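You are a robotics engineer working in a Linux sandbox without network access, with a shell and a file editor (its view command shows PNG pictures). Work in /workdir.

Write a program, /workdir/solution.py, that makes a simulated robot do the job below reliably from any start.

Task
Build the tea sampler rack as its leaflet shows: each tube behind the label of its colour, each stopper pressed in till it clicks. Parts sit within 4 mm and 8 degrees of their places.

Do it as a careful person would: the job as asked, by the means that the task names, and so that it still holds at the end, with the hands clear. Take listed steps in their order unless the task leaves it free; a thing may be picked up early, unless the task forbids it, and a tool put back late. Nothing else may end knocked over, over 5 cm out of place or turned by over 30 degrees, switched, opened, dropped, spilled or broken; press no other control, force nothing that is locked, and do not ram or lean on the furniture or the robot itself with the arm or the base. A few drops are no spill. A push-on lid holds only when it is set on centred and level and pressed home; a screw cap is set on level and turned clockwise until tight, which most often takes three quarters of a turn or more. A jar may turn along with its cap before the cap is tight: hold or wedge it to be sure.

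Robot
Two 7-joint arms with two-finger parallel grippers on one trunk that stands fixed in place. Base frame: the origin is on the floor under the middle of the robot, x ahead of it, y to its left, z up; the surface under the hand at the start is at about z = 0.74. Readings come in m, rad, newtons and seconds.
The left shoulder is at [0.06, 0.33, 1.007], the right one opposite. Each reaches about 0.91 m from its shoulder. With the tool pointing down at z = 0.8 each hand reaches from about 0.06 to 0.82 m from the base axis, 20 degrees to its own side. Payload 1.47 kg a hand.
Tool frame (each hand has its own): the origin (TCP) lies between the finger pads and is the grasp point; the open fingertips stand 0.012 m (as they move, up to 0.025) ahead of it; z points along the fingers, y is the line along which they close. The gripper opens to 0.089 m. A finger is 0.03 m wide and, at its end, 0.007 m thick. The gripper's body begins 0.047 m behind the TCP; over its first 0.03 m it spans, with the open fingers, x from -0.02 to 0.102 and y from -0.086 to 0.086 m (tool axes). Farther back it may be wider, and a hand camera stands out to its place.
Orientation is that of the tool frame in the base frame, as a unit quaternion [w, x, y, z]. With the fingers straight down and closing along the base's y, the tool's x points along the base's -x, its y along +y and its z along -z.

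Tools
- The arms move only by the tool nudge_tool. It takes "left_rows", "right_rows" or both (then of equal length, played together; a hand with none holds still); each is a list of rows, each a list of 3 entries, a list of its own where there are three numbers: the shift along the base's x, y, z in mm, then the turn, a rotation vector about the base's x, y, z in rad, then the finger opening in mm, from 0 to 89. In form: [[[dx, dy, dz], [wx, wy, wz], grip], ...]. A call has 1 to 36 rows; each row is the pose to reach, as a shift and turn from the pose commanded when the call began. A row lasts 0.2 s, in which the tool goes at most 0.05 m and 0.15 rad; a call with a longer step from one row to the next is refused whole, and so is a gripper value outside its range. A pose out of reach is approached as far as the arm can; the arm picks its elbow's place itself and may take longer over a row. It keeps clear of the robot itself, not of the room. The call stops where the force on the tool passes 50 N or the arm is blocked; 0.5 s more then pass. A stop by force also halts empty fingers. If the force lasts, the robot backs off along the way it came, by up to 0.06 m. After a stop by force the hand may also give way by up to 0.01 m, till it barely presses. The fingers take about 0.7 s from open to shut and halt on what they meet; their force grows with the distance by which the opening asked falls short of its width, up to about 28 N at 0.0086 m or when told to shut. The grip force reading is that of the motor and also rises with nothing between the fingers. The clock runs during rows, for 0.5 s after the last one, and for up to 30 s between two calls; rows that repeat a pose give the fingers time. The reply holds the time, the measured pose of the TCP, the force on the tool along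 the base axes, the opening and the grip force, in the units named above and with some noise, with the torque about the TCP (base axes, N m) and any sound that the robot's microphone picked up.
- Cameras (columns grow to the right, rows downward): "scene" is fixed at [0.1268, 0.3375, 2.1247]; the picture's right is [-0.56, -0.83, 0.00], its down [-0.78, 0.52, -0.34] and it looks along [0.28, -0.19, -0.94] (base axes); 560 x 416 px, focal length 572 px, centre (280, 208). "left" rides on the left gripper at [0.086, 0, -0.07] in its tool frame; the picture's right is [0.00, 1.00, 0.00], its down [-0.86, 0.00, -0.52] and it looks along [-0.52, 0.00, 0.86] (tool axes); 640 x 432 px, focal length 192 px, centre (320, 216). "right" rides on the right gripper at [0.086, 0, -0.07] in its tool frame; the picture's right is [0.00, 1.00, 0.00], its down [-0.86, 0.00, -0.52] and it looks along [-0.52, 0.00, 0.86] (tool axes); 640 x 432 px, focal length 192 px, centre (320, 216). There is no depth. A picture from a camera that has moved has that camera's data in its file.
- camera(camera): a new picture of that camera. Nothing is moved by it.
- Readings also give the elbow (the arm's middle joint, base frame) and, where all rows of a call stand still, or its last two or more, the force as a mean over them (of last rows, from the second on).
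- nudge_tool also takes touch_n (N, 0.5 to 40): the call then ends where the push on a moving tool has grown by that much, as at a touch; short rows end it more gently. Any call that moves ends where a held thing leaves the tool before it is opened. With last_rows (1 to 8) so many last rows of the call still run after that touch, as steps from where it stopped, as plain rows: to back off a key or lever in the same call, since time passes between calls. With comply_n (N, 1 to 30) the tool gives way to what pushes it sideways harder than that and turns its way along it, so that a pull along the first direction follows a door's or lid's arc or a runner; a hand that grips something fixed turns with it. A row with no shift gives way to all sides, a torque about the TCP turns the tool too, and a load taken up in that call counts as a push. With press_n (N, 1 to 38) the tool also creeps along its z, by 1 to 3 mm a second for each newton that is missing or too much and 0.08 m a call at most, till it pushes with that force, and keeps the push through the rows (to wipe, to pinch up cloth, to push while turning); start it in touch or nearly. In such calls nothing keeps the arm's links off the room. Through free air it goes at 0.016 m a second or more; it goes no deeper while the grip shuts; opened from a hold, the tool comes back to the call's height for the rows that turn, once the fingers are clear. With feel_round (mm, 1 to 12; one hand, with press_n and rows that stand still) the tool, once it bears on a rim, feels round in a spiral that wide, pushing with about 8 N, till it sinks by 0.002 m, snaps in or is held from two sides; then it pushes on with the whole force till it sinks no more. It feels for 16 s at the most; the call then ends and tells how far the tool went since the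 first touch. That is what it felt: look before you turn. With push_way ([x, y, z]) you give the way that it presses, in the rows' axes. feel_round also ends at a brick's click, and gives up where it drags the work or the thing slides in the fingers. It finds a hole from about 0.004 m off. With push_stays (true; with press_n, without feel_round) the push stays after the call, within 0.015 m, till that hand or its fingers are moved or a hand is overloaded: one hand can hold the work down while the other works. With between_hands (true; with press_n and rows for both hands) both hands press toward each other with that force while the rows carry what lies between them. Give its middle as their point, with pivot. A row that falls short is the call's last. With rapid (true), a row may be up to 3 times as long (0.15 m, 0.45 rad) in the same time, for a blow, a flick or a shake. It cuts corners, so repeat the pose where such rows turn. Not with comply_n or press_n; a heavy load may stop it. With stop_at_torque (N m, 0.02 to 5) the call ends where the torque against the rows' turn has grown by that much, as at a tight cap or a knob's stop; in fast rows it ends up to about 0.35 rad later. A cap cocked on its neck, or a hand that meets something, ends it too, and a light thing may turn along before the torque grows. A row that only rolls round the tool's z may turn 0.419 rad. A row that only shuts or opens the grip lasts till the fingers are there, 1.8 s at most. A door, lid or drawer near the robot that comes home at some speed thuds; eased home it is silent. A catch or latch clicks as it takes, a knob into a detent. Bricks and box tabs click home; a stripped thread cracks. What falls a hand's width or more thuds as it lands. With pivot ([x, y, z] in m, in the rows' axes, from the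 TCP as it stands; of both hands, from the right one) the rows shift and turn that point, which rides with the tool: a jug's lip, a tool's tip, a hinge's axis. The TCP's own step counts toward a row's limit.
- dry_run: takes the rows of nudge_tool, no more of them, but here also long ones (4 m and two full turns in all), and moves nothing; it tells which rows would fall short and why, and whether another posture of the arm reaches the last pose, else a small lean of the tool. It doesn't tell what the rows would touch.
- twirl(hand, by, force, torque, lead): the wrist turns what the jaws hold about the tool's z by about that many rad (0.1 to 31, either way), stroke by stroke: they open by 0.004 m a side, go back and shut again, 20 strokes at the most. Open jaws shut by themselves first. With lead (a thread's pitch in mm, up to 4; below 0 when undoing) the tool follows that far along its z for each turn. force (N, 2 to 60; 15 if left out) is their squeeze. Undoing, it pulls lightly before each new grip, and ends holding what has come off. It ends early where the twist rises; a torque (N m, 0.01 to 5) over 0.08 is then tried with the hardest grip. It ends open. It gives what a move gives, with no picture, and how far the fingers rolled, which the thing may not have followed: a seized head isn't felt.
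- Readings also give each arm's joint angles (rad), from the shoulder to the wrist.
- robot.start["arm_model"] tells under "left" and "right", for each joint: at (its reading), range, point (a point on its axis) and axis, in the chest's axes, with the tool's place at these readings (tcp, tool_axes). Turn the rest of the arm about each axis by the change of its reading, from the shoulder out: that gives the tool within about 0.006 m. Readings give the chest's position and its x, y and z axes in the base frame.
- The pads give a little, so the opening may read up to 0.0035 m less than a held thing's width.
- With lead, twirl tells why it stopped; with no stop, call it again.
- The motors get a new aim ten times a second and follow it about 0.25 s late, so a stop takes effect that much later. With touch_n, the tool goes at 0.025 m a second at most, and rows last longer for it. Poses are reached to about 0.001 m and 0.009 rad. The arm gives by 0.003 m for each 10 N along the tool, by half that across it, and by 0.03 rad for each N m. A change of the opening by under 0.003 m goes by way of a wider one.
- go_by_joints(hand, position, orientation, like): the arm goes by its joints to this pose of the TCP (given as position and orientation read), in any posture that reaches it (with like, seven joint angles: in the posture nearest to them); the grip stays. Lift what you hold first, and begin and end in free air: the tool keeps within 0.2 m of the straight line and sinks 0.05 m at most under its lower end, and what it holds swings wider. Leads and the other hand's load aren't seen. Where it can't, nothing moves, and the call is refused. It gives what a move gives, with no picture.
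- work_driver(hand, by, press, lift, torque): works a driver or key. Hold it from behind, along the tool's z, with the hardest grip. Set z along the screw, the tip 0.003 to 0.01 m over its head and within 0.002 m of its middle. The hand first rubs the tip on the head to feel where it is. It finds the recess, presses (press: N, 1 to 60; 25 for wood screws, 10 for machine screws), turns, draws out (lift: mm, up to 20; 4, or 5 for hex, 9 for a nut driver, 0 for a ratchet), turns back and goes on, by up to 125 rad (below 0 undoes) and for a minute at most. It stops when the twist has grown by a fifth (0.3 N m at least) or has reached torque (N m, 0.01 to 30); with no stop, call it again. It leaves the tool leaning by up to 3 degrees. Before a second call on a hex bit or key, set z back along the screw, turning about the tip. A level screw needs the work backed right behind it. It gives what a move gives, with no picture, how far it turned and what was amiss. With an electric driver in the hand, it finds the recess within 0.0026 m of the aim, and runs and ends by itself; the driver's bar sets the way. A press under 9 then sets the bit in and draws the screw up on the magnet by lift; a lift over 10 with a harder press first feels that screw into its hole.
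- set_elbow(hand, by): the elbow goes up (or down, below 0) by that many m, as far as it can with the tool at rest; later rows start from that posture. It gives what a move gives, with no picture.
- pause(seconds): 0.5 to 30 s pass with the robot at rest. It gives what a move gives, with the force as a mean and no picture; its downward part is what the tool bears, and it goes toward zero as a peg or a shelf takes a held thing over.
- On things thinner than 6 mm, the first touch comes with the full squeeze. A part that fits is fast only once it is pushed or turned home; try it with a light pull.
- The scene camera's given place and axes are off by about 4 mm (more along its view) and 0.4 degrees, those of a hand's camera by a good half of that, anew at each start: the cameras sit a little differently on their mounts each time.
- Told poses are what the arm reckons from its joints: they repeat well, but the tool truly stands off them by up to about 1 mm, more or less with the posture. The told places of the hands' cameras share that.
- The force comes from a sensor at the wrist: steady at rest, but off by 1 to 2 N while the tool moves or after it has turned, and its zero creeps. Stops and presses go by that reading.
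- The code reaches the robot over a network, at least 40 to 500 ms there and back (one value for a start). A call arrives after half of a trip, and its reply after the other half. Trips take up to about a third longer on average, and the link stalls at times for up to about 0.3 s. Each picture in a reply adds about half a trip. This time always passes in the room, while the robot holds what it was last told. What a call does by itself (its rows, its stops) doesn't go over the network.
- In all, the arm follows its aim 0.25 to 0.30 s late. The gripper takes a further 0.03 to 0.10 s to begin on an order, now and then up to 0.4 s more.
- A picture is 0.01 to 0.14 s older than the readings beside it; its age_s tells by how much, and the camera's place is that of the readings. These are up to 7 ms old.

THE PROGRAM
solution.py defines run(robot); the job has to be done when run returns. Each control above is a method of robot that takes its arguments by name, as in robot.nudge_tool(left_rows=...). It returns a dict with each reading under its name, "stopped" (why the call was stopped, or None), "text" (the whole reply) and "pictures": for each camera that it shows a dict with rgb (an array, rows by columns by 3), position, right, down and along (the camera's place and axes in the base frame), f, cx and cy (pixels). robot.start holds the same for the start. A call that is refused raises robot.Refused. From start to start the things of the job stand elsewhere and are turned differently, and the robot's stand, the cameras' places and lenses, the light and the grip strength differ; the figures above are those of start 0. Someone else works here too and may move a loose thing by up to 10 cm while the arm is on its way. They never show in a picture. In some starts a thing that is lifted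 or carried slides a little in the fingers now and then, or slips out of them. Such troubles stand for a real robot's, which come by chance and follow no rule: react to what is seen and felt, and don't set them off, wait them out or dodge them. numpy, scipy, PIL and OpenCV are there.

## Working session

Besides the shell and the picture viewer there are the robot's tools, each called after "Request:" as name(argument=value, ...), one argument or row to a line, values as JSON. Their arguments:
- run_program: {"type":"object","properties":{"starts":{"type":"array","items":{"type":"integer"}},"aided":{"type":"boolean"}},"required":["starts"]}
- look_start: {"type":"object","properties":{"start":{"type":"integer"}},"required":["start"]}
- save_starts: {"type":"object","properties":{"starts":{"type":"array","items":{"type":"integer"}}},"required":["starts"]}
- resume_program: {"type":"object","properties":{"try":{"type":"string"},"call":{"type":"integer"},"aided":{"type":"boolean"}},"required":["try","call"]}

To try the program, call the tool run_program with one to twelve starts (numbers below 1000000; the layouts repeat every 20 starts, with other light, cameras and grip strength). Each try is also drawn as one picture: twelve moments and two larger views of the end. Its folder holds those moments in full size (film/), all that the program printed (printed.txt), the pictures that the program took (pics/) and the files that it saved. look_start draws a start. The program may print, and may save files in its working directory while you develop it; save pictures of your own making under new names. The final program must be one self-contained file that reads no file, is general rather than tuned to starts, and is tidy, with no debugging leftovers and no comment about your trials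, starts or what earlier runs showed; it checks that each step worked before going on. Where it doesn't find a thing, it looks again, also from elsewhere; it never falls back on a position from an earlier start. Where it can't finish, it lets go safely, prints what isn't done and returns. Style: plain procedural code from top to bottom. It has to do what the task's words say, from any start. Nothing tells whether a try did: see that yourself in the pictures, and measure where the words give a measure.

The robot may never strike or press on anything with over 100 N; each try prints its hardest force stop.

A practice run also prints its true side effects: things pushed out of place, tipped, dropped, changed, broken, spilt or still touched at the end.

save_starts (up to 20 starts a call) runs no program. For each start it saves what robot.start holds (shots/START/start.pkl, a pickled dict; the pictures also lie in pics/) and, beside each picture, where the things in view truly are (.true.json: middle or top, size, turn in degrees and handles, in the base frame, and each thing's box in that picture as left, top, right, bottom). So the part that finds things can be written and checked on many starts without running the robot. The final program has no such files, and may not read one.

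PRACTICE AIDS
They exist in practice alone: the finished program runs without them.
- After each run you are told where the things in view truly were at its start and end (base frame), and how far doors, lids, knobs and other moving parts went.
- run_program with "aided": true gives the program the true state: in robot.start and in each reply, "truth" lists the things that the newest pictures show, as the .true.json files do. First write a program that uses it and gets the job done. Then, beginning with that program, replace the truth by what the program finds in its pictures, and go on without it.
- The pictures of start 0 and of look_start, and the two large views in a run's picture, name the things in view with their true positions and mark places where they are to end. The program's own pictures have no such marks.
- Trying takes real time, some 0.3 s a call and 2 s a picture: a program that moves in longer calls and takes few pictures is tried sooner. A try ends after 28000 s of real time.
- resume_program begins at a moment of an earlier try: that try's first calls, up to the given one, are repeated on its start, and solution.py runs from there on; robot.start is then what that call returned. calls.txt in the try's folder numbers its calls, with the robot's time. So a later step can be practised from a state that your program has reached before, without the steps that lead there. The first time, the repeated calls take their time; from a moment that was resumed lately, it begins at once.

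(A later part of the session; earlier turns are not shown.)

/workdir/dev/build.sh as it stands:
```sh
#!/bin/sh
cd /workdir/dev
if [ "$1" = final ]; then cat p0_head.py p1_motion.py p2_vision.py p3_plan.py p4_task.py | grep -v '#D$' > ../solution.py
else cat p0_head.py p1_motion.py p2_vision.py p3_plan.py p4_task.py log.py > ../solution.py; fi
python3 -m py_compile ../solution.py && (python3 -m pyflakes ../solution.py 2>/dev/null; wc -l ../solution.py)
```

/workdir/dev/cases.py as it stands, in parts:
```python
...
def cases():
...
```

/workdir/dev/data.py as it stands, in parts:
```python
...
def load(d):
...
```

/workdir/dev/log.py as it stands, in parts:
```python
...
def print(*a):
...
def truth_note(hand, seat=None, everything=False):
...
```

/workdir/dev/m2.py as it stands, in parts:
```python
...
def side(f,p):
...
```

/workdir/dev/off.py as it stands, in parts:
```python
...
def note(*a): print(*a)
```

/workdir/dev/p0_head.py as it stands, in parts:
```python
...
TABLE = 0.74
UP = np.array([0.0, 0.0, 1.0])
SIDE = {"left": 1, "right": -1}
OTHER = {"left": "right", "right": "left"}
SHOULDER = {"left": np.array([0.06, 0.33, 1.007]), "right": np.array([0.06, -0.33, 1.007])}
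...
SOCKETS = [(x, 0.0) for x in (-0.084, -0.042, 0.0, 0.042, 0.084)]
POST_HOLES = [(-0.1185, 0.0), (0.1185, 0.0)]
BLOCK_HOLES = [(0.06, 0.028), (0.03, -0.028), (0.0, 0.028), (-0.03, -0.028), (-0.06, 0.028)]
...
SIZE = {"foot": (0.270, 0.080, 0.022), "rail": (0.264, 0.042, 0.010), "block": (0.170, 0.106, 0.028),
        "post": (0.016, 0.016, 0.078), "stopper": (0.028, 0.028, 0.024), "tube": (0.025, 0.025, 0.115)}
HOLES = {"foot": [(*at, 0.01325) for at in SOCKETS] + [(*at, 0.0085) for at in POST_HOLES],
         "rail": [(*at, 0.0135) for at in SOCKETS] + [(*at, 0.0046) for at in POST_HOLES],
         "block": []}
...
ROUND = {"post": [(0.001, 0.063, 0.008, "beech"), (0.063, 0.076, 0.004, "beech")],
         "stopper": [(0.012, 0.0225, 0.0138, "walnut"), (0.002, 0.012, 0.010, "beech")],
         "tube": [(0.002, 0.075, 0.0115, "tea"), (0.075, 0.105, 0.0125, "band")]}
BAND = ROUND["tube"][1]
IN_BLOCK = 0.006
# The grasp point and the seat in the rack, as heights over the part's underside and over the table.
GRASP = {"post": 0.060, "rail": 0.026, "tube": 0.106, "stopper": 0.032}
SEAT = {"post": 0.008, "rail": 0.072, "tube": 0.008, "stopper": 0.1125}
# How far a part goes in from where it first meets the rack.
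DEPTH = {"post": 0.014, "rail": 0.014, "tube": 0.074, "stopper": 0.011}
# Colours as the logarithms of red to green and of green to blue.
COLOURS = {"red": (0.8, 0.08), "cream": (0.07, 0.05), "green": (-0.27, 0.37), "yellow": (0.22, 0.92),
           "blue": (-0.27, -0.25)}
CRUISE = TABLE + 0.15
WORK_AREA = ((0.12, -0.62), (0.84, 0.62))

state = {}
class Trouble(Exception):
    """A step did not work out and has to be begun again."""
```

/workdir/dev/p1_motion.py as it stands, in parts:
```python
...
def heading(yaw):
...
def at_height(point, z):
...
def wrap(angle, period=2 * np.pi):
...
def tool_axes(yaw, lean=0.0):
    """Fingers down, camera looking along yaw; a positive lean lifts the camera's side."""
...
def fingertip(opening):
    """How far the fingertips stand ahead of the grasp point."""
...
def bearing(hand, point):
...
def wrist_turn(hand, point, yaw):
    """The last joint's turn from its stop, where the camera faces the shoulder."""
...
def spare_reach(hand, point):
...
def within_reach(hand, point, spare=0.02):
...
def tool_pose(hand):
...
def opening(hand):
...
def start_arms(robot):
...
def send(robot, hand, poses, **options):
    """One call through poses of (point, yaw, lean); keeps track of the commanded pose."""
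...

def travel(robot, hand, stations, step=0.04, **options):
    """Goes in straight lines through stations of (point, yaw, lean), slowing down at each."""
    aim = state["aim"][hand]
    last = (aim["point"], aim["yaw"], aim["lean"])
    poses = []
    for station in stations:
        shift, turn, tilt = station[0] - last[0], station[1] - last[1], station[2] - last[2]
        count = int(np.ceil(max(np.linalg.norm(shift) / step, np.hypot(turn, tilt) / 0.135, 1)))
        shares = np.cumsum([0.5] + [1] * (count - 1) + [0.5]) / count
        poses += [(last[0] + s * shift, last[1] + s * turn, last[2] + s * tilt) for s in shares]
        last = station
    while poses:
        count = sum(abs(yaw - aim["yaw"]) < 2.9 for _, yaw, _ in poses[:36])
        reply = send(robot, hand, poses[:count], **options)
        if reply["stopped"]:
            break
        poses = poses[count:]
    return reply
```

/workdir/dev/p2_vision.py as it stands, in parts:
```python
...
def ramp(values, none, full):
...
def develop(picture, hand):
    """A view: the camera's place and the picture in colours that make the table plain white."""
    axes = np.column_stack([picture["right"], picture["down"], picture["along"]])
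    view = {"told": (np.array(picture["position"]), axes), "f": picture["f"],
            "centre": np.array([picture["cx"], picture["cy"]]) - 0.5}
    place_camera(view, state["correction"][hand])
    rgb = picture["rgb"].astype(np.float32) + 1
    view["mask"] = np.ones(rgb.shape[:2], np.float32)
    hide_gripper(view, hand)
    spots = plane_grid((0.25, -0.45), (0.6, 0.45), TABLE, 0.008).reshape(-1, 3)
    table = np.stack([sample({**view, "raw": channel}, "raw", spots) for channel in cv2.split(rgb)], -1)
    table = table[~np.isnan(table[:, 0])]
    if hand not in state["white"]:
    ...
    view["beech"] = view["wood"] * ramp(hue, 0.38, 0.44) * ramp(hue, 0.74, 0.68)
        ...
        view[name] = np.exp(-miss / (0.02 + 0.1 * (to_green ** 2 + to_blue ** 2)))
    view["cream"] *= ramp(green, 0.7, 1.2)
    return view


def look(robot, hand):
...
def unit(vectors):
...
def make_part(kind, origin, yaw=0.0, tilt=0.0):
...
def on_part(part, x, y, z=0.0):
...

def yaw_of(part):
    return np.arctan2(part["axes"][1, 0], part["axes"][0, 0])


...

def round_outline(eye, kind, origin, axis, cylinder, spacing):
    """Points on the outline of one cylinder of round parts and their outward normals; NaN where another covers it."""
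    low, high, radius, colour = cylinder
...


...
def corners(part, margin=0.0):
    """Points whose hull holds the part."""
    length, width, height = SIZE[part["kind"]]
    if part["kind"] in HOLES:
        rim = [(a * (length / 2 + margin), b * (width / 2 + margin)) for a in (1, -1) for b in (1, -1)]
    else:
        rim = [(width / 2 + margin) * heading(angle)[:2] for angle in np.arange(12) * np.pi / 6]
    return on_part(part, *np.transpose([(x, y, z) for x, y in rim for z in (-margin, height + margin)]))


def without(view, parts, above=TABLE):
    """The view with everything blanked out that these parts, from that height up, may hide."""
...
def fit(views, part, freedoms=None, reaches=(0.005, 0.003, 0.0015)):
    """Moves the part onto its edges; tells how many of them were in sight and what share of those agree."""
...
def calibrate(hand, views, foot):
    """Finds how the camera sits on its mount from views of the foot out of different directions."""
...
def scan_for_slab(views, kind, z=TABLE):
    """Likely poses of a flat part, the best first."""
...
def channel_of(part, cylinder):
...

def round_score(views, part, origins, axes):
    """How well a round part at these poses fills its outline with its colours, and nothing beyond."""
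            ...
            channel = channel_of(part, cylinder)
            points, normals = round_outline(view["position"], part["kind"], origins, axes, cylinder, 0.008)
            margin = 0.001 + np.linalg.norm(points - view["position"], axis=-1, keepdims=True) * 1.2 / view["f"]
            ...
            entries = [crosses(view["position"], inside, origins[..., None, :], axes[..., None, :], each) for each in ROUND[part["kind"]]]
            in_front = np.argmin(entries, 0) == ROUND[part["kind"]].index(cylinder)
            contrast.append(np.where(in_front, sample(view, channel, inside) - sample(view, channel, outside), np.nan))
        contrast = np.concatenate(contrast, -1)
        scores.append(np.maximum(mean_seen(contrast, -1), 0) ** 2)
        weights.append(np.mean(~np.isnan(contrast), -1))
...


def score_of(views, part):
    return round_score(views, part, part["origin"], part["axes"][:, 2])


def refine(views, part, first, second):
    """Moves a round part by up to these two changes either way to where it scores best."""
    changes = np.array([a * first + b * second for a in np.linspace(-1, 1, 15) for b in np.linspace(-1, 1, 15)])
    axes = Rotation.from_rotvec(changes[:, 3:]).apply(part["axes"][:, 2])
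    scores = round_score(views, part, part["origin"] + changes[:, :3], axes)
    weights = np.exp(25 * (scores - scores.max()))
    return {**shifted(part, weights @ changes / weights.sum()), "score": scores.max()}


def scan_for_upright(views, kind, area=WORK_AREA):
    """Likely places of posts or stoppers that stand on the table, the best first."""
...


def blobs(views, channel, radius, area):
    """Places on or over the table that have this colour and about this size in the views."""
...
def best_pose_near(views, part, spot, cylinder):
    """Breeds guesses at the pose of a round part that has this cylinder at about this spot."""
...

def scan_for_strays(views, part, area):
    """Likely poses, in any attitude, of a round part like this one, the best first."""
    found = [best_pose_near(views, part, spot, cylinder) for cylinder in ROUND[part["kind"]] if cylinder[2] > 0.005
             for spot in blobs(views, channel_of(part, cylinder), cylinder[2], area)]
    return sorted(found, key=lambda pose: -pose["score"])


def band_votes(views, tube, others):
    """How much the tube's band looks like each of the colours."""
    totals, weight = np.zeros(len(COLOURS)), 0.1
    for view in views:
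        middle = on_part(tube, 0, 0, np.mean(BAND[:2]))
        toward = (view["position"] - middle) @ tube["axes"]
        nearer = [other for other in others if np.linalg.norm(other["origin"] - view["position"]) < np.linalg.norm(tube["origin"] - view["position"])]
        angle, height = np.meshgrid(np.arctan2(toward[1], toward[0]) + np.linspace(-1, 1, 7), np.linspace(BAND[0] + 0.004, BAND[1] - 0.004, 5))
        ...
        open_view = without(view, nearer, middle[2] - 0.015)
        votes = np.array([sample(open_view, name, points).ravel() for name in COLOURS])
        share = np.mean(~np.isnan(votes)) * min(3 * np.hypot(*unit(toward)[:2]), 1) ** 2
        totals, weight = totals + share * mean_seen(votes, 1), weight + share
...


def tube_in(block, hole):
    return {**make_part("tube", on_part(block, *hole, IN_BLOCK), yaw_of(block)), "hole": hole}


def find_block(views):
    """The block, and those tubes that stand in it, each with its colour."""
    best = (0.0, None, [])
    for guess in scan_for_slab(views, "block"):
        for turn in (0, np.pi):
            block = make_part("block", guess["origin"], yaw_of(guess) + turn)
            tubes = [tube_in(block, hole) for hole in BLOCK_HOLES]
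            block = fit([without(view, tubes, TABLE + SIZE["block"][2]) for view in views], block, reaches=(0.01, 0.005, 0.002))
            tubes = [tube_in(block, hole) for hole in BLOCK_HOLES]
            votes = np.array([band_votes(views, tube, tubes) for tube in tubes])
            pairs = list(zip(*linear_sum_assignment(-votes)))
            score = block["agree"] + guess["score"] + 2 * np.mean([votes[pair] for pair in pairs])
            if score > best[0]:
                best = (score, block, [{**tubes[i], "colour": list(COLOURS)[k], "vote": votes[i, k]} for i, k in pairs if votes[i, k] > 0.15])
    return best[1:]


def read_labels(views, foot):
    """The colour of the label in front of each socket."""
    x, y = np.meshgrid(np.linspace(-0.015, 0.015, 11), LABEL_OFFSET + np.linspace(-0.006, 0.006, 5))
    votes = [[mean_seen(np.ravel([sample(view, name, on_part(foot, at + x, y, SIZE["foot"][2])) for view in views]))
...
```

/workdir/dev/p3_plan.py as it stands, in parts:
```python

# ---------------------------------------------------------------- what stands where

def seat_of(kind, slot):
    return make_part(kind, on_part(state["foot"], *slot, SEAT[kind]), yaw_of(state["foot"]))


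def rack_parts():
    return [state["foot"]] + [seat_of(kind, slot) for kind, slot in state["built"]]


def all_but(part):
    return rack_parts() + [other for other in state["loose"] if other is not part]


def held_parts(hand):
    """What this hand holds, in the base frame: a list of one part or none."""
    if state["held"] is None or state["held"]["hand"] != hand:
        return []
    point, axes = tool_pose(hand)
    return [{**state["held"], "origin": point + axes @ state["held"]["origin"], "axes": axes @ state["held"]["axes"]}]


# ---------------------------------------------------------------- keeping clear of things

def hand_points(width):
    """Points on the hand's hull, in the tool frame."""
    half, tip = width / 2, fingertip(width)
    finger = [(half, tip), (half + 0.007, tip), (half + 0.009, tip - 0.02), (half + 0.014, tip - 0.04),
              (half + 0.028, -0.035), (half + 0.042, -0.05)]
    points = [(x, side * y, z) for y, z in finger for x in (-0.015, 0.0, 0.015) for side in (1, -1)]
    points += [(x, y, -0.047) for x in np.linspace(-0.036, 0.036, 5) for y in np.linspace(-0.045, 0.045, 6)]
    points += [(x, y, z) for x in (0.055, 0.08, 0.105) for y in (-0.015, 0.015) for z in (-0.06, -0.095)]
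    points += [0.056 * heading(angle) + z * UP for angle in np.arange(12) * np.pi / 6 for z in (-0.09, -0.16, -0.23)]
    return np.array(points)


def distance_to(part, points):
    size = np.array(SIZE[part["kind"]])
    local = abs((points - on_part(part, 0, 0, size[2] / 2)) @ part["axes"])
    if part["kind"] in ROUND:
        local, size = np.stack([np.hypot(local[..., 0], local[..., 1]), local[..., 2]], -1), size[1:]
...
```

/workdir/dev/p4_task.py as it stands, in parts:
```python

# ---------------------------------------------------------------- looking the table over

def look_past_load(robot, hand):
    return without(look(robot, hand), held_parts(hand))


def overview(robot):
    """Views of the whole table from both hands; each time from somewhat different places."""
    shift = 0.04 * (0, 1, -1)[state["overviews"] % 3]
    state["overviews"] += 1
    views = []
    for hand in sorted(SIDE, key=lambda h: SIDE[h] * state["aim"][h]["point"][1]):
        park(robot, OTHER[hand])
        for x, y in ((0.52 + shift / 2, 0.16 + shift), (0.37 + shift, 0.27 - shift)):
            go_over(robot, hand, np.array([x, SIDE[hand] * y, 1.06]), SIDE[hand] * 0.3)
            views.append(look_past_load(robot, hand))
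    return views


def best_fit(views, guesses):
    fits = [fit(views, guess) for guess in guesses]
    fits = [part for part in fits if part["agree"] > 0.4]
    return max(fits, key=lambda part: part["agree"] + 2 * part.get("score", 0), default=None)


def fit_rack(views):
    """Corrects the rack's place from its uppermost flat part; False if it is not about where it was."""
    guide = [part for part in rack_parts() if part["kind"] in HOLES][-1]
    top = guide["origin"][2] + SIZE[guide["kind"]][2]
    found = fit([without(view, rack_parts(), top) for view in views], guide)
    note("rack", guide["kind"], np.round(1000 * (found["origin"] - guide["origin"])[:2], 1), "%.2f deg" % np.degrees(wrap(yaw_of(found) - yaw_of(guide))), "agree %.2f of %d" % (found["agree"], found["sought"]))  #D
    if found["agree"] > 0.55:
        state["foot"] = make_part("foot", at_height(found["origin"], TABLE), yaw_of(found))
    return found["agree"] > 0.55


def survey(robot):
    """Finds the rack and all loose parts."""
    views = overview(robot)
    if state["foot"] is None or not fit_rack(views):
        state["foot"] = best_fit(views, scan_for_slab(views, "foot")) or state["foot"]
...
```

```bash
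cd /workdir/dev && mkdir -p bak2 && cp p*.py bak2/ && grep -h -E "search|rack .*\[ *-?[0-9]{2}" ../runs/00[78]*/notes.txt | head -20; echo; for d in ../runs/008_start6 ../runs/008_start7; do grep -n -B4 -A3 "left the tool" $d/notes.txt | cut -c1-220 | head -30; done; cat t17.py t15.py; python3 - <<'E'
import pickle
C=pickle.load(open('/workdir/dev/cases.pkl','rb'))
print(C[0]['t'])
print([(c['run'][9:],c['kind'],c['t']['tilt'],c['t']['centre']) for c in C])
E
```

```text
[150] stopper search [-65.6  20.3] agree 0.98 of 63 score 1.00
[152] stopper search [-15.2   5.1] agree 0.97 of 65 score 1.00
[48] post search [ 3.1 -6.4] agree 0.57 of 95 score 0.46
[51] post search [-62.8 -27. ] agree 0.52 of 101 score 0.36
[51] post search [-61.2 -43.4] agree 0.56 of 101 score 0.42
[97] post search [-31.2  33.9] agree 0.31 of 93 score 0.33
[97] post search [-17.1  19.3] agree 0.37 of 91 score 0.27
[97] post search [ -74.6 -123.5] agree 0.29 of 101 score 0.23
[97] post search [-75.6 -92.5] agree 0.30 of 101 score 0.16
[97] post search [-75.7 -44.5] agree 0.29 of 97 score 0.21
[114] post search [-58.6 -44.5] agree 0.42 of 101 score 0.40

17-[43] post  [ 1.2 -0.2] agree 1.00 of 95 score 0.92
18-[43] pick post right turn 1.52 cost 0.26 room 0.055 [0.403, -0.85, 0.089, 3.005, 0.075, 0.986, -1.672]
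19-[45] post  [-0.2 -0.3] agree 0.80 of 101 score 0.85
20-[46] opening 0.0161
21:[49]    t=104.9 heard=thud stopped=stopped in row 9 (right hand): the held thing left the tool; the commanded pose is now the measured 
22-[49] PRINT Trouble: the post slipped out of the fingers.
23-[51] TRUTH [('ck post', [0.354, -0.137, 0.793], 31)]
24-[60] rack foot [-0.1  0.8] -0.02 deg agree 0.87 of 266
5-[28] post  [-1.6 -1.5] agree 1.00 of 95 score 0.75
6-[28] pick post right turn 1.06 cost 0.30 room 0.017 [0.208, -0.951, 0.08, 3.047, 0.072, 1.047, -2.135]
7-[30] post  [ 0.7 -1.5] agree 0.80 of 101 score 0.74
8-[31] opening 0.0155
9:[33]    t=64.9 heard=thud stopped=stopped in row 15 (right hand): the held thing left the tool; the commanded pose is now the measured
10-[33] PRINT Trouble: the post slipped out of the fingers.
11-[35] TRUTH [('ck post', [0.241, -0.186, 0.748], 90)]
12-[44] rack foot [1.9 0.7] 0.15 deg agree 0.73 of 319
from off import *
q=lambda a:np.round(np.nanpercentile(a,[5,50,95]),2)
for d in ['008_start%d'%i for i in (1,2,3,4,5,6,7,11)]+['007_start0']:
    R=replay(d); B=[];T=[]
    for i in sorted(R)[4::2]:
        st=R[i][1]['state']; v=restore(R[i])
        r,g,b=cv2.split(cv2.GaussianBlur(v['rgb'],(3,3),0.7)); v['w']=(r-b)/(r+b+0.1); v['h']=(g-b)/np.maximum(r-b,0.01); v['g']=g
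        tubes=[p for p in st['loose'] if p['kind']=='tube']+[{**seat_of(k,s),'colour':st['labels'][SOCKETS.index(s)]} for k,s in st['built'] if k=='tube']
        t=[p for p in tubes if p['colour']=='cream']
        G=plane_grid((0.3,-0.4),(0.55,0.4),TABLE,0.02).reshape(-1,3); vv=without(v,all_but(None)+held_parts(v['hand']))
        w=sample(vv,'w',G); 
        if np.isfinite(w).sum()>30: T.append(np.nanpercentile(w,[10,90]))
        if not t: continue
        t=t[0]; dist=lambda p:np.hypot(*(p['origin']-v['position'])[:2])
        if not 0.06<dist(t)<0.3: continue
        vv=without(v,[p for p in tubes+rack_parts() if p['kind'] in ROUND and dist(p)<dist(t)-0.01]+held_parts(v['hand']))
        to=v['position']-t['origin']; a,h=np.meshgrid(np.arctan2(to[1],to[0])+np.linspace(-.7,.7,7),np.linspace(0.081,0.099,5))
        P=t['origin']+np.stack([0.0125*np.cos(a),0.0125*np.sin(a),h],-1)
        x=[sample(vv,k,P) for k in 'whg']
        if np.isfinite(x[0]).sum()>15: B.append([np.nanmedian(y) for y in x])
    B=np.array(B); T=np.array(T); print(d,len(B),'warmth',q(B[:,0]),'hue',q(B[:,1]),'green',q(B[:,2]),'| table warmth p10',q(T[:,0]),'p90',q(T[:,1]))
from off import *
S={}
def nearer(view,part,parts):
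    d=lambda p:np.hypot(*(p['origin']-view['position'])[:2])
    return [p for p in parts if p['kind'] in ROUND and d(p)<d(part)-0.01]
for d in ['008_start%d'%i for i in (1,2,3,4,5,11)]+['007_start0']:
    R=replay(d); nb=0
    for i in sorted(R):
        st=R[i][1]['state']
        if st['held'] and st['held']['hand']==R[i][0]:
            v=restore(R[i]); h=held_parts(v['hand'])[0]; kind=h['kind']; P,A=tool_pose(v['hand'])
            if P[2]>1.03: continue
            if kind=='rail':
                g=fit([v],h,np.eye(6)); q=g['agree']
            else:
                turn=0.2*A[:,1]; pivot=P+0.01*A[:,2]
                g=refine([v],h,np.r_[0.014*A[:,2],0,0,0],np.r_[np.cross(turn,h['origin']-pivot),turn]); q=g['score']
            m=(on_part(g,0,0,GRASP[kind]-0.01)-on_part(h,0,0,GRASP[kind]-0.01))@A
            tilt=np.degrees(Rotation.from_matrix(g['axes']@h['axes'].T).as_rotvec()@A)
            S.setdefault('held '+kind,[]).append([1000*m[0],1000*m[2],tilt[1],q,score_of([v],h) if kind!='rail' else tilt[2]])
        if len(st['built'])>nb:
            nb=len(st['built']); v=restore(R[i]); kind,slot=st['built'][-1]; p=seat_of(kind,slot)
            if kind=='rail': continue
            if kind=='tube': p['colour']=st['labels'][SOCKETS.index(slot)]
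            vv=without(v,nearer(v,p,rack_parts()))
            g=refine([vv],p,0.005*np.eye(6)[0],0.005*np.eye(6)[1])
            g2=refine([vv],shifted(p,-0.013*np.eye(6)[2]),0.005*np.eye(6)[0],0.005*np.eye(6)[1])
            S.setdefault('seat '+kind+' '+(p.get('colour') or ''),[]).append([1000*np.linalg.norm(g['origin']-p['origin']),g['score'],g2['score']])
for k,a in sorted(S.items()): print(k,len(a)); print(np.round(np.percentile(a,[0,10,50,90,100],axis=0).T,2).tolist())
{'name': 'rack post', 'centre': [0.527, -0.182, 0.748], 'size': [0.016, 0.016, 0.078], 'yaw': 168.0, 'tilt': 90, 'foot_top_z': [0.737, 0.759]}
[('9', 'post', 90, [0.527, -0.182, 0.748]), ('9', 'post', 90, [0.673, -0.074, 0.748]), ('9', 'tube', 90, [0.523, 0.234, 0.752]), ('9', 'tube', 90, [0.404, 0.081, 0.753]), ('9', 'stopper', 180, [0.439, -0.122, 0.752]), ('9', 'stopper', 69, [0.855, -0.012, 0.756]), ('10', 'post', 90, [0.649, -0.016, 0.748]), ('10', 'tube', 90, [0.559, 0.248, 0.753]), ('10', 'stopper', 9, [0.448, -0.015, 0.763]), ('10', 'stopper', 68, [0.421, -0.116, 0.753]), ('10', 'stopper', 68, [0.364, -0.125, 0.753]), ('10', 'stopper', 109, [0.458, 0.022, 0.769]), ('12', 'post', 90, [0.409, -0.192, 0.748]), ('12', 'post', 90, [0.476, -0.22, 0.748]), ('12', 'rail', 12, [0.448, -0.042, 0.759]), ('12', 'tube', 90, [0.59, 0.045, 0.753]), ('12', 'tube', 90, [0.341, 0.143, 0.753]), ('12', 'stopper', 69, [0.46, -0.24, 0.753]), ('12', 'stopper', 69, [0.428, -0.243, 0.753]), ('13', 'post', 90, [0.507, -0.093, 0.748]), ('13', 'tube', 90, [0.564, 0.129, 0.753]), ('13', 'stopper', 90, [0.382, -0.005, 0.776]), ('13', 'stopper', 68, [0.369, -0.177, 0.753]), ('14', 'post', 90, [0.195, -0.006, 0.748]), ('14', 'post', 106, [0.408, 0.019, 0.754]), ('14', 'tube', 90, [0.3, 0.365, 0.753]), ('14', 'tube', 97, [0.396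, 0.107, 0.759]), ('14', 'stopper', 69, [0.105, 0.012, 0.753]), ('15', 'rail', 10, [0.446, 0.048, 0.768]), ('15', 'tube', 90, [0.639, 0.205, 0.752]), ('15', 'tube', 75, [0.421, 0.108, 0.767]), ('15', 'stopper', 68, [0.358, -0.018, 0.753]), ('15', 'stopper', 68, [0.377, -0.123, 0.753]), ('15', 'stopper', 68, [0.597, -0.026, 0.753]), ('15', 'stopper', 8, [0.461, -0.037, 0.763])]
```

```bash
cd /workdir/dev && python3 - <<'E'
def sub(f,a,b):
    s=open(f).read(); assert s.count(a)==1,(f,a,s.count(a)); open(f,'w').write(s.replace(a,b))
f='p0_head.py'
sub(f,'''IN_BLOCK = 0.006
''','''IN_BLOCK = 0.006
RAIL_STEP = ("rail", (0.0, 0.0))
STEPS = [("post", slot) for slot in POST_HOLES] + [RAIL_STEP] + [(kind, slot) for kind in ("tube", "stopper") for slot in SOCKETS]
''')
sub(f,'''# Colours as''','''# How far the hand may lean just over the table, and from what tilt a part that is let go still rights itself.
LEAST_LEAN = -0.35
MOST_LEAN = {"post": 1.4, "rail": 0.6, "tube": 1.45, "stopper": 0.9}
RIGHTS_ITSELF = {"post": 0.06, "rail": 0.2, "tube": 0.06, "stopper": 0.3}
# Colours as''')
sub(f,'''CRUISE = TABLE + 0.15
''','''CRUISE, CARRY = TABLE + 0.15, TABLE + 0.042
''')
f='p1_motion.py'
s=open(f).read(); i=s.index('def travel(')
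open(f,'w').write(s[:i]+'''def poses_through(stations, step):
    """Poses along straight lines through stations of (point, yaw, lean), slowing down at each."""
    poses = []
    for first, last in zip(stations, stations[1:]):
        shift, turn, tilt = (b - a for a, b in zip(first, last))
        count = int(np.ceil(max(np.linalg.norm(shift) / step, np.hypot(turn, tilt) / 0.135, 1)))
        shares = np.cumsum([0.5] + [1] * (count - 1) + [0.5]) / count
        poses += [(first[0] + s * shift, first[1] + s * turn, first[2] + s * tilt) for s in shares]
    return poses


def aimed_pose(hand, rise=0.0):
    aim = state["aim"][hand]
    return aim["point"] + rise * UP, aim["yaw"], aim["lean"]


def follow(robot, hand, poses, **options):
    while poses:
        _, yaw, lean = aimed_pose(hand)
        count = sum(np.cumprod([np.hypot(y - yaw, l - lean) < 2.9 for _, y, l in poses[:36]]))
        reply = send(robot, hand, poses[:count], **options)
        if reply["stopped"]:
            break
        poses = poses[count:]
    return reply


def travel(robot, hand, stations, step, **options):
    return follow(robot, hand, poses_through([aimed_pose(hand)] + stations, step), **options)
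''')
f='p2_vision.py'
sub(f,'''"f": picture["f"],
''','''"f": picture["f"], "slabs": [],
''')
sub(f,'''    view["cream"] *= ramp(green, 0.7, 1.2)
''','''    view["cream"] = ramp(warmth, 0.025, 0.05) * ramp(warmth, 0.22, 0.16) * ramp(abs(hue - 0.5), 0.2, 0.12) * ramp(green, 0.4, 0.55)
''')
sub(f,'''def round_outline(''','''def hides(slab, eye, points):
    """Whether a flat part lies between the eye and these points."""
    half = np.array(SIZE[slab["kind"]]) / 2
    start, sight = (eye - middle_of(slab)) @ slab["axes"], (points - eye) @ slab["axes"] + 1e-12
    ends = (half - start) / sight, (-half - start) / sight
    return np.minimum(*ends).max(-1) < np.minimum(np.maximum(*ends).min(-1), 1)


def round_outline(''')
sub(f,'''def yaw_of(part):''','''def middle_of(part):
    return on_part(part, 0, 0, SIZE[part["kind"]][2] / 2)


def yaw_of(part):''')
sub(f,'''    """Points whose hull holds the part."""''','''    """Points on the part's surface whose hull holds it."""''')
sub(f,'''for a in (1, -1) for b in (1, -1)]''','''for a in np.linspace(-1, 1, 9) for b in (1, -1)]''')
sub(f,'''    return on_part(part, *np.transpose([(x, y, z) for x, y in rim for z in (-margin, height + margin)]))''',
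'''    levels = np.linspace(-margin, height + margin, int(height / 0.03) + 2)
    return on_part(part, *np.transpose([(x, y, z) for x, y in rim for z in levels]))''')
sub(f,'''            in_front = np.argmin(entries, 0) == ROUND[part["kind"]].index(cylinder)
''','''            in_front = np.argmin(entries, 0) == ROUND[part["kind"]].index(cylinder)
            for slab in view["slabs"]:
                in_front &= ~hides(slab, view["position"], inside)
''')
sub(f,'''def round_score(views, part, origins, axes):''','''def round_score(views, part, origins, axes, spacing=0.008):''')
sub(f,'''origins, axes, cylinder, 0.008)''','''origins, axes, cylinder, spacing)''')
s=open(f).read(); i=s.index('def score_of('); j=s.index('def scan_for_upright')
s=s[:i]+'''def score_of(views, part):
    return round_score(views, part, part["origin"], part["axes"][:, 2], 0.003)


def refine(views, part, reach):
    """Shifts a round part by up to this reach along x, y and z to where it scores best."""
    shifts = np.stack(np.meshgrid(*[np.arange(-r, r + 1e-6, 0.001) for r in reach]), -1).reshape(-1, 3)
    scores = round_score(views, part, part["origin"] + shifts, part["axes"][:, 2], 0.003)
    weights = np.exp(20 * (scores / (scores.max() + 1e-6) - 1))
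    return {**part, "origin": part["origin"] + weights @ shifts / weights.sum(), "score": scores.max()}


'''+s[j:]
i=s.index('def scan_for_strays'); j=s.index('def band_votes')
s=s[:i]+'''def scan_for_strays(views, part, area):
    """Likely poses, in any attitude, of a part like this one, the best first."""
    if part["kind"] == "rail":
        guesses = [guess for rise in (0.0, 0.02, 0.045, 0.07) for guess in scan_for_slab(views, "rail", TABLE + rise)[:2]]
        found = [fit(views, make_part("rail", guess["origin"], yaw_of(guess), tilt), np.eye(6), (0.01, 0.005, 0.003, 0.0015))
                 for guess in guesses for tilt in (0.0, 0.2, -0.2)]
        found = [{**pose, "score": pose["agree"]} for pose in found]
    else:
        found = [best_pose_near(views, part, spot, cylinder) for cylinder in ROUND[part["kind"]] if cylinder[2] > 0.005
                 for spot in blobs(views, channel_of(part, cylinder), cylinder[2], area)]
    return sorted(found, key=lambda pose: -pose["score"])


'''+s[j:]
i=s.index('def tube_in'); j=s.index('def read_labels')
s=s[:i]+'''def tube_in(block, hole):
    return {**make_part("tube", on_part(block, *hole, IN_BLOCK), yaw_of(block)), "hole": hole}


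def find_block(views):
    """The block and the tubes that have not been taken from it, each with its colour."""
    holes = [hole for hole in BLOCK_HOLES if hole not in state["taken"].values()]
    colours = [colour for colour in COLOURS if colour not in state["taken"]]
    best = (0.0, [])
    for guess in scan_for_slab(views, "block"):
        for turn in (0, np.pi):
            block = make_part("block", guess["origin"], yaw_of(guess) + turn)
            tubes = [tube_in(block, hole) for hole in holes]
            block = fit([without(view, tubes, TABLE + SIZE["block"][2]) for view in views], block, reaches=(0.01, 0.005, 0.002))
            tubes = [tube_in(block, hole) for hole in holes]
            votes = np.reshape([band_votes(views, tube, tubes, colours) for tube in tubes], (len(holes), len(colours)))
            pairs = list(zip(*linear_sum_assignment(-votes)))
            score = block["agree"] + guess["score"] + 0.4 * sum(votes[pair] for pair in pairs)
            if score > best[0] and block["agree"] > 0.3:
                best = (score, [block] + [{**tubes[i], "colour": colours[k], "score": votes[i, k]} for i, k in pairs])
    return best[1]


'''+s[j:]
s=s.replace('''def band_votes(views, tube, others):
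    """How much the tube's band looks like each of the colours."""
    totals, weight = np.zeros(len(COLOURS)), 0.1''','''def band_votes(views, tube, others, colours):
    """How much the tube's band looks like each of these colours."""
    totals, weight = np.zeros(len(colours)), 0.1''').replace('''for name in COLOURS])
        share''','''for name in colours])
        share''')
open(f,'w').write(s)

f='p3_plan.py'
open(f,'w').write('''

# ---------------------------------------------------------------- what stands where

def seat_of(kind, slot):
    seat = make_part(kind, on_part(state["foot"], *slot, SEAT[kind]), yaw_of(state["foot"]))
    return {**seat, "colour": state["labels"][SOCKETS.index(slot)] if kind == "tube" else None}


def rack_parts():
    return [state["foot"]] + [seat_of(*step) for step in state["built"]] if state["foot"] else []


def all_but(part):
    return rack_parts() + [other for other in state["loose"] if other is not part]


def steps_left():
    return [step for step in STEPS if step not in state["built"]]


def alike(part, other):
    return part["kind"] == other["kind"] and part.get("colour") == other.get("colour")


def held_parts(hand):
    """What this hand holds, in the base frame: a list of one part or none."""
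    if state["held"] is None or state["held"]["hand"] != hand:
        return []
    point, axes = tool_pose(hand)
    return [{**state["held"], "origin": point + axes @ state["held"]["origin"], "axes": axes @ state["held"]["axes"]}]


# ---------------------------------------------------------------- keeping clear of things

def hand_points(width):
    """Points on the hand's hull, in the tool frame."""
    half, tip = width / 2, fingertip(width)
    finger = [(half, tip), (half + 0.007, tip), (half + 0.008, tip - 0.01), (half + 0.009, tip - 0.02),
              (half + 0.014, tip - 0.04), (half + 0.028, -0.035), (half + 0.042, -0.05)]
    points = [(x, side * y, z) for y, z in finger for x in (-0.015, 0.0, 0.015) for side in (1, -1)]
    points += [(x, y, -0.047) for x in np.linspace(-0.036, 0.036, 5) for y in np.linspace(-0.045, 0.045, 6)]
    points += [(x, y, z) for x in (0.055, 0.08, 0.105) for y in (-0.015, 0.015) for z in (-0.06, -0.095)]
    points += [0.056 * heading(angle) + z * UP for angle in np.arange(12) * np.pi / 6 for z in np.linspace(-0.09, -0.3, 7)]
    return np.array(points)


def distance_to(part, points):
    size = np.array(SIZE[part["kind"]])
    local = abs((points - middle_of(part)) @ part["axes"])
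    if part["kind"] in ROUND:
        local, size = np.stack([np.hypot(local[..., 0], local[..., 1]), local[..., 2]], -1), size[1:]
    gaps = local - size / 2
    return np.linalg.norm(np.maximum(gaps, 0), axis=-1) + np.minimum(gaps.max(-1), 0)


def distance_to_leaflet(points):
    """The leaflet stands somewhere behind the parts and leans back."""
    face = state["back"] + 0.25 * (points[..., 2] - TABLE)
    return np.maximum(face - points[..., 0], points[..., 2] - TABLE - 0.27)


def placed(points, pose):
    """Points given in the tool frame, with the tool at a pose of (point, yaw, lean)."""
    return pose[0] + points @ tool_axes(*pose[1:]).T


def hull_of(hand):
    """Points on the hand and on what it holds, in the tool frame."""
    if held_parts(hand):
        return np.vstack([hand_points(SIZE[state["held"]["kind"]][1]), corners(state["held"])])
    return hand_points(state["aim"][hand]["grip"])


def crowding(points, parts):
    """A cost for how near these points come to the leaflet, the shoulders and the parts; above 10 where they hit a part."""
    to_parts = min([distance_to(part, points).min() for part in parts], default=1.0)
    to_rest = min([distance_to_leaflet(points).min()] + [np.hypot(*(points - at).T[:2]).min() - 0.1 for at in SHOULDER.values()])
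    return 100 * np.clip(0.015 - min(to_parts, to_rest), 0, 0.05) + 10 * (to_parts < 0)


def strain(hand, pose):
    """How awkward this pose is for the arm; above 10 where it is out of reach."""
    point, yaw, lean = pose
    upright = point - 0.247 * (tool_axes(yaw, lean)[:, 2] + UP)
    spare, turn = spare_reach(hand, upright), wrist_turn(hand, upright, yaw)
    stretch = np.hypot(*(upright - SHOULDER[hand])[:2])
    cost = 0.04 * (turn - 1.5) ** 2 + max(0, 0.9 - turn) + 4 * max(0, 0.1 - spare) + 2 * abs(stretch - 0.35)
    cost += max(0, lean - 0.4) * (abs(turn - np.pi) + 40 * max(0, 0.25 - stretch))
    cost += sum(np.linalg.norm(point - p) < 0.12 and abs(yaw - y) < 0.5 for h, p, y in state["awkward"] if h == hand)
    return cost + (0 if spare > 0.004 and 0.25 < turn < 5.9 else 10 + abs(spare))


def best_pose(hand, choices, width, parts, rise):
    """Of these pairs of pose and cost, the pose that is best to reach from above and leaves room; and its whole cost."""
    hull = hand_points(width)
    costs = [cost + max(strain(hand, pose), strain(hand, (pose[0] + rise * UP, *pose[1:]))) for pose, cost in choices]
    best = (choices[0][0], np.inf)
    for index in np.argsort(costs):
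        if costs[index] < best[1]:
            points = placed(hull, choices[index][0])
            cost = costs[index] + crowding(np.vstack([points + share * rise * UP for share in (0, 0.3, 0.6, 1)]), parts)
            best = min(best, (choices[index][0], cost), key=lambda choice: choice[1])
    return best


def yaws_along(yaw, step):
    return yaw + step * np.arange(-round(2.6 * np.pi / step), round(2.6 * np.pi / step))


def lift_elbow(robot, hand):
    if abs(state["reply"][hand + "_joint angles"][2]) > 0.6:
        state["reply"] = robot.set_elbow(hand=hand, by=0.15)


def check_move(hand, reply):
    """Raises Trouble unless the hand is where it was sent, with its load."""
    aim = state["aim"][hand]
    if held_parts(hand) and opening(hand) < SIZE[state["held"]["kind"]][1] - (0.012 if state["held"]["kind"] == "stopper" else 0.005):
        kind, state["held"] = state["held"]["kind"], None
        raise Trouble(f"the {kind} slipped out of the fingers")
    if reply["stopped"]:
        raise Trouble(f"the {hand} hand was stopped: {reply['stopped']}")
    point, axes = tool_pose(hand)
    if np.linalg.norm(point - aim["point"]) > 0.006 or np.linalg.norm(axes - aim["axes"]) > 0.06:
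        state["awkward"].append((hand, aim["point"], aim["yaw"]))
        aim.update(point=point, axes=axes)
        raise Trouble(f"the {hand} hand fell short of its goal")


def clear_heights(hand, poses):
    """The least heights of the hand at which it and its load pass well over everything near these poses."""
    hull = hull_of(hand)
    points = np.array([placed(hull, pose) for pose in poses])
    floor = np.full(points.shape[:2], CARRY if held_parts(hand) else CRUISE)
    for parts, berth in ((rack_parts(), 0.03), (state["loose"], 0.06)):
        for part in parts:
            near = distance_to(part, points * [1, 1, 0] + middle_of(part)[2] * UP) < berth
            floor[near] = np.maximum(floor[near], corners(part)[:, 2].max() + 0.015)
    return np.array([pose[0][2] for pose in poses]) + np.max(floor - points[..., 2], axis=1)


def route(hand, start, goal, pull):
    """Poses from over the start to over the goal, drawn back in between by this much; a load is lifted no higher than it must."""
    farthest = max(start[0][0], goal[0][0]) - pull
    stations = [start] + [(np.minimum(point, [farthest, np.inf, np.inf]), yaw, lean) for point, yaw, lean in (start, goal)] + [goal]
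    stations = [start] + [b for a, b in zip(stations, stations[1:]) if np.linalg.norm(a[0] - b[0]) + abs(a[1] - b[1]) + abs(a[2] - b[2]) > 0]
    poses = [start] + poses_through(stations, 0.03 if held_parts(hand) else 0.035)
    heights = clear_heights(hand, poses)
    kept = [0, -1] if held_parts(hand) else slice(None)
    heights[kept] = np.maximum(heights, [pose[0][2] for pose in poses])[kept]
    rows = np.arange(len(poses))
    heights = np.max(heights - 0.02 * abs(rows - rows[:, None]), axis=1)
    return [(within_reach(hand, at_height(point, z), 0.008), yaw, lean) for (point, yaw, lean), z in zip(poses, heights)]


def go_over(robot, hand, point, yaw, lean=0.0):
    """Goes to a pose from above, over every part on the way and swinging round away from the leaflet."""
    start, goal = aimed_pose(hand), (point, yaw, lean)
    if np.hypot(*(point - start[0])[:2]) > 0.015 or abs(yaw - start[1]) + abs(lean - start[2]) > 0.15:
        hull = hull_of(hand)
        for pull in np.arange(0, 0.2, 0.02):
            poses = route(hand, start, goal, pull)
            gaps = [distance_to_leaflet(placed(hull, pose)).min() for pose in poses]
            if min(gaps) > min(0.01, gaps[0] - 0.002, gaps[-1] - 0.002):
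                break
        check_move(hand, follow(robot, hand, poses_through([start, poses[0]], 0.03) + poses[1:]))
    aim = state["aim"][hand]
    if np.linalg.norm(aim["point"] - point) + abs(aim["yaw"] - yaw) + abs(aim["lean"] - lean) > 0.0005:
        check_move(hand, travel(robot, hand, [goal], 0.005, touch_n=6))


def park(robot, hand):
    point = np.array([0.36, SIDE[hand] * 0.42, 1.06])
    if np.linalg.norm(state["aim"][hand]["point"] - point) > 0.01:
        go_over(robot, hand, point, bearing(hand, point) + SIDE[hand] * 0.9)
        lift_elbow(robot, hand)


def set_grip(robot, hand, width):
    state["aim"][hand]["grip"] = width
    send(robot, hand, [aimed_pose(hand)])
''')

f='p4_task.py'
open(f,'w').write('''

# ---------------------------------------------------------------- looking the table over

def overview(robot):
    """Views of the whole table from both hands; each time from other places."""
    places = OVERVIEWS[state["overviews"] % len(OVERVIEWS)]
    state["overviews"] += 1
    views = []
    for hand in sorted(SIDE, key=lambda h: SIDE[h] * state["aim"][h]["point"][1]):
        park(robot, OTHER[hand])
        for x, y, yaw in places:
            go_over(robot, hand, np.array([x, SIDE[hand] * y, 1.06]), SIDE[hand] * yaw)
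            views.append(look(robot, hand))
    return views


def look_from(robot, hand, point, turn):
    """A view from this point, or from as near to it as the hand gets, with the wrist turned by this much."""
    point = within_reach(hand, point, 0.04)
    yaw = bearing(hand, point) + SIDE[hand] * turn
    while crowding(placed(hand_points(0.089), (point, yaw, 0.0)), all_but(None)) > 0.5 and point[2] < 1.05:
        point = within_reach(hand, point + 0.02 * UP, 0.04)
    go_over(robot, hand, point, yaw)
    return look(robot, hand)


def best_fit(views, guesses):
    fits = [fit(views, guess) for guess in guesses]
    fits = [part for part in fits if part["agree"] > 0.4]
    return max(fits, key=lambda part: part["agree"] + 2 * part["score"], default=None)


def fit_rack(views, foot):
    """Takes the rack's place from its uppermost flat part; False if that is not about where this foot would have it."""
    before, state["foot"] = state["foot"], foot
    guide = [part for part in rack_parts() if part["kind"] in HOLES][-1]
    top = guide["origin"][2] + SIZE[guide["kind"]][2]
    found = fit([without(view, rack_parts(), top) for view in views], guide)
    note("rack", guide["kind"], np.round(1000 * (found["origin"] - guide["origin"])[:2], 1), "%.2f deg" % np.degrees(wrap(yaw_of(found) - yaw_of(guide))), "agree %.2f of %d" % (found["agree"], found["sought"]))  #D
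    state["foot"] = make_part("foot", at_height(found["origin"], TABLE), yaw_of(found)) if found["agree"] > 0.55 else before
    return found["agree"] > 0.55


def find_rack(views):
    if RAIL_STEP not in state["built"]:
        found = best_fit(views, scan_for_slab(views, "foot"))
        if found is None and state["foot"] is None:
            raise Trouble("the rack's foot is not to be seen")
        if state["foot"] is None or (found and found["agree"] > 0.55):
            state["foot"] = found
    elif not fit_rack(views, state["foot"]):
        yaw = yaw_of(state["foot"])
        for guess in scan_for_slab(views, "rail", TABLE + SEAT["rail"]):
            if fit_rack(views, make_part("foot", at_height(guess["origin"], TABLE), yaw + wrap(yaw_of(guess) - yaw, np.pi))):
                break


def among_slabs(views):
    return [{**view, "slabs": [part for part in all_but(None) if part["kind"] in HOLES]} for view in views]


def sits_in_place(views, kind, slot):
    seat = seat_of(kind, slot)
    if kind == "rail":
        top = seat["origin"][2] + SIZE[kind][2]
        found = fit([without(view, rack_parts(), top) for view in views], seat, np.eye(6))
        note("seated rail", np.round(1000 * (corners(found) - corners(seat))[[0, -1]], 1).tolist(), "agree %.2f" % found["agree"])  #D
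        return found["agree"] > 0.5 and abs(corners(found) - corners(seat))[:, 2].max() < 0.006
    found = refine(among_slabs(views), seat, (0.002, 0.002, 0.008))
    note("seated", kind, seat["colour"], np.round(1000 * (found["origin"] - seat["origin"]), 1), "score %.2f" % found["score"])  #D
    return found["score"] > SEEN[kind] and abs(found["origin"][2] - seat["origin"][2]) < 0.005


def check_rack(views):
    """Strikes off what no longer sits in its place; a part that is covered counts as sound if its cover is."""
    for kind, slot in state["built"][::-1]:
        cover = {"post": RAIL_STEP, "tube": ("stopper", slot)}.get(kind)
        if cover not in state["built"] and not sits_in_place(views, kind, slot):
            print(f"A {kind} is not seen in its place.")
            state["built"].remove((kind, slot))


def missing_parts():
    missing = [seat_of(*step) for step in steps_left()]
    for part in state["loose"]:
        match = next((other for other in missing if alike(part, other)), None)
        missing = [other for other in missing if other is not match]
    return missing


def find_stray(views, like, area, least):
    """The likeliest pose in which a part like this one rests on the table or on other parts, or None."""
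    others = all_but(like)
    confusing = {"post": ("post", "rail", "block"), "rail": ("tube", "block")}.get(like["kind"], (like["kind"],))
    views = [{**without(view, [part for part in others if part["kind"] in confusing]),
              "slabs": [part for part in others if part["kind"] in HOLES]} for view in views]
    for found in scan_for_strays(views, like, area):
        points = corners(found)
        height = points[:, 2].min() - TABLE
        resting = -0.012 < min([height] + [abs(distance_to(other, points)).min() for other in others]) < 0.012
        note("stray?", like["kind"], like.get("colour"), np.round(middle_of(found), 3), "tilt %.0f" % np.degrees(np.arccos(found["axes"][2, 2])), "score %.2f" % found["score"], resting)  #D
        if found["score"] > least and resting and all(np.linalg.norm(middle_of(found) - spot) > 0.02 for spot in state["bare spots"]):
            return {**found, "colour": like.get("colour"), "stray": True}
    return None


def survey(robot):
    """Finds the rack and all loose parts; those that do not stand as they stood count as strays."""
    views = overview(robot)
    find_rack(views)
    state["labels"] = state["labels"] or read_labels(views, state["foot"])
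    check_rack(views)
    known = [part for part in state["loose"] if "stray" not in part]
    first_time = not state["table spots"]
    open_views = [without(view, rack_parts()) for view in views]
    state["loose"] = find_block(open_views)
    for kind in ("rail", "stopper", "post"):
        wanted = sum(step[0] == kind for step in steps_left())
        if wanted:
            open_views = [without(view, all_but(None)) for view in views]
            if kind == "rail":
                found = list(filter(None, [best_fit(open_views, scan_for_slab(open_views, kind))]))
            else:
                found = [fit(open_views, part) for part in scan_for_upright(open_views, kind) if part["score"] > 0.4]
            state["loose"] += [part for part in found if first_time or any(
                alike(part, other) and np.linalg.norm(part["origin"] - other["origin"]) < 0.008 for other in known)][:wanted]
    if first_time:
        state["back"] = max(corners(part)[:, 0].max() for part in all_but(None)) + 0.01
        state["table spots"] = [at_height(part["origin"], TABLE) for part in all_but(None)]
    for like in missing_parts():
        state["loose"] += filter(None, [find_stray(views, like, WORK_AREA, 0.15)])
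    note("survey", state["labels"], [(p["kind"][:4], p.get("colour", ""), np.round(p["origin"][:2], 3).tolist(), round(float(p.get("score", 0)), 2), "S" * ("stray" in p)) for p in state["loose"]])  #D


def calibrate_on_foot(robot, hand):
    park(robot, OTHER[hand])
    views = [look_from(robot, hand, at_height(on_part(state["foot"], along, 0), z), turn)
             for turn, z, along in ((0.7, 0.92, 0.04), (1.6, 1.0, 0.0), (2.7, 0.92, -0.04))]
    foot = fit(views, state["foot"])
    if foot["agree"] < 0.15:
        raise Trouble("the rack's foot is not where it was")
    state["foot"] = calibrate(hand, views, foot)
    state["calibrated"].add(hand)
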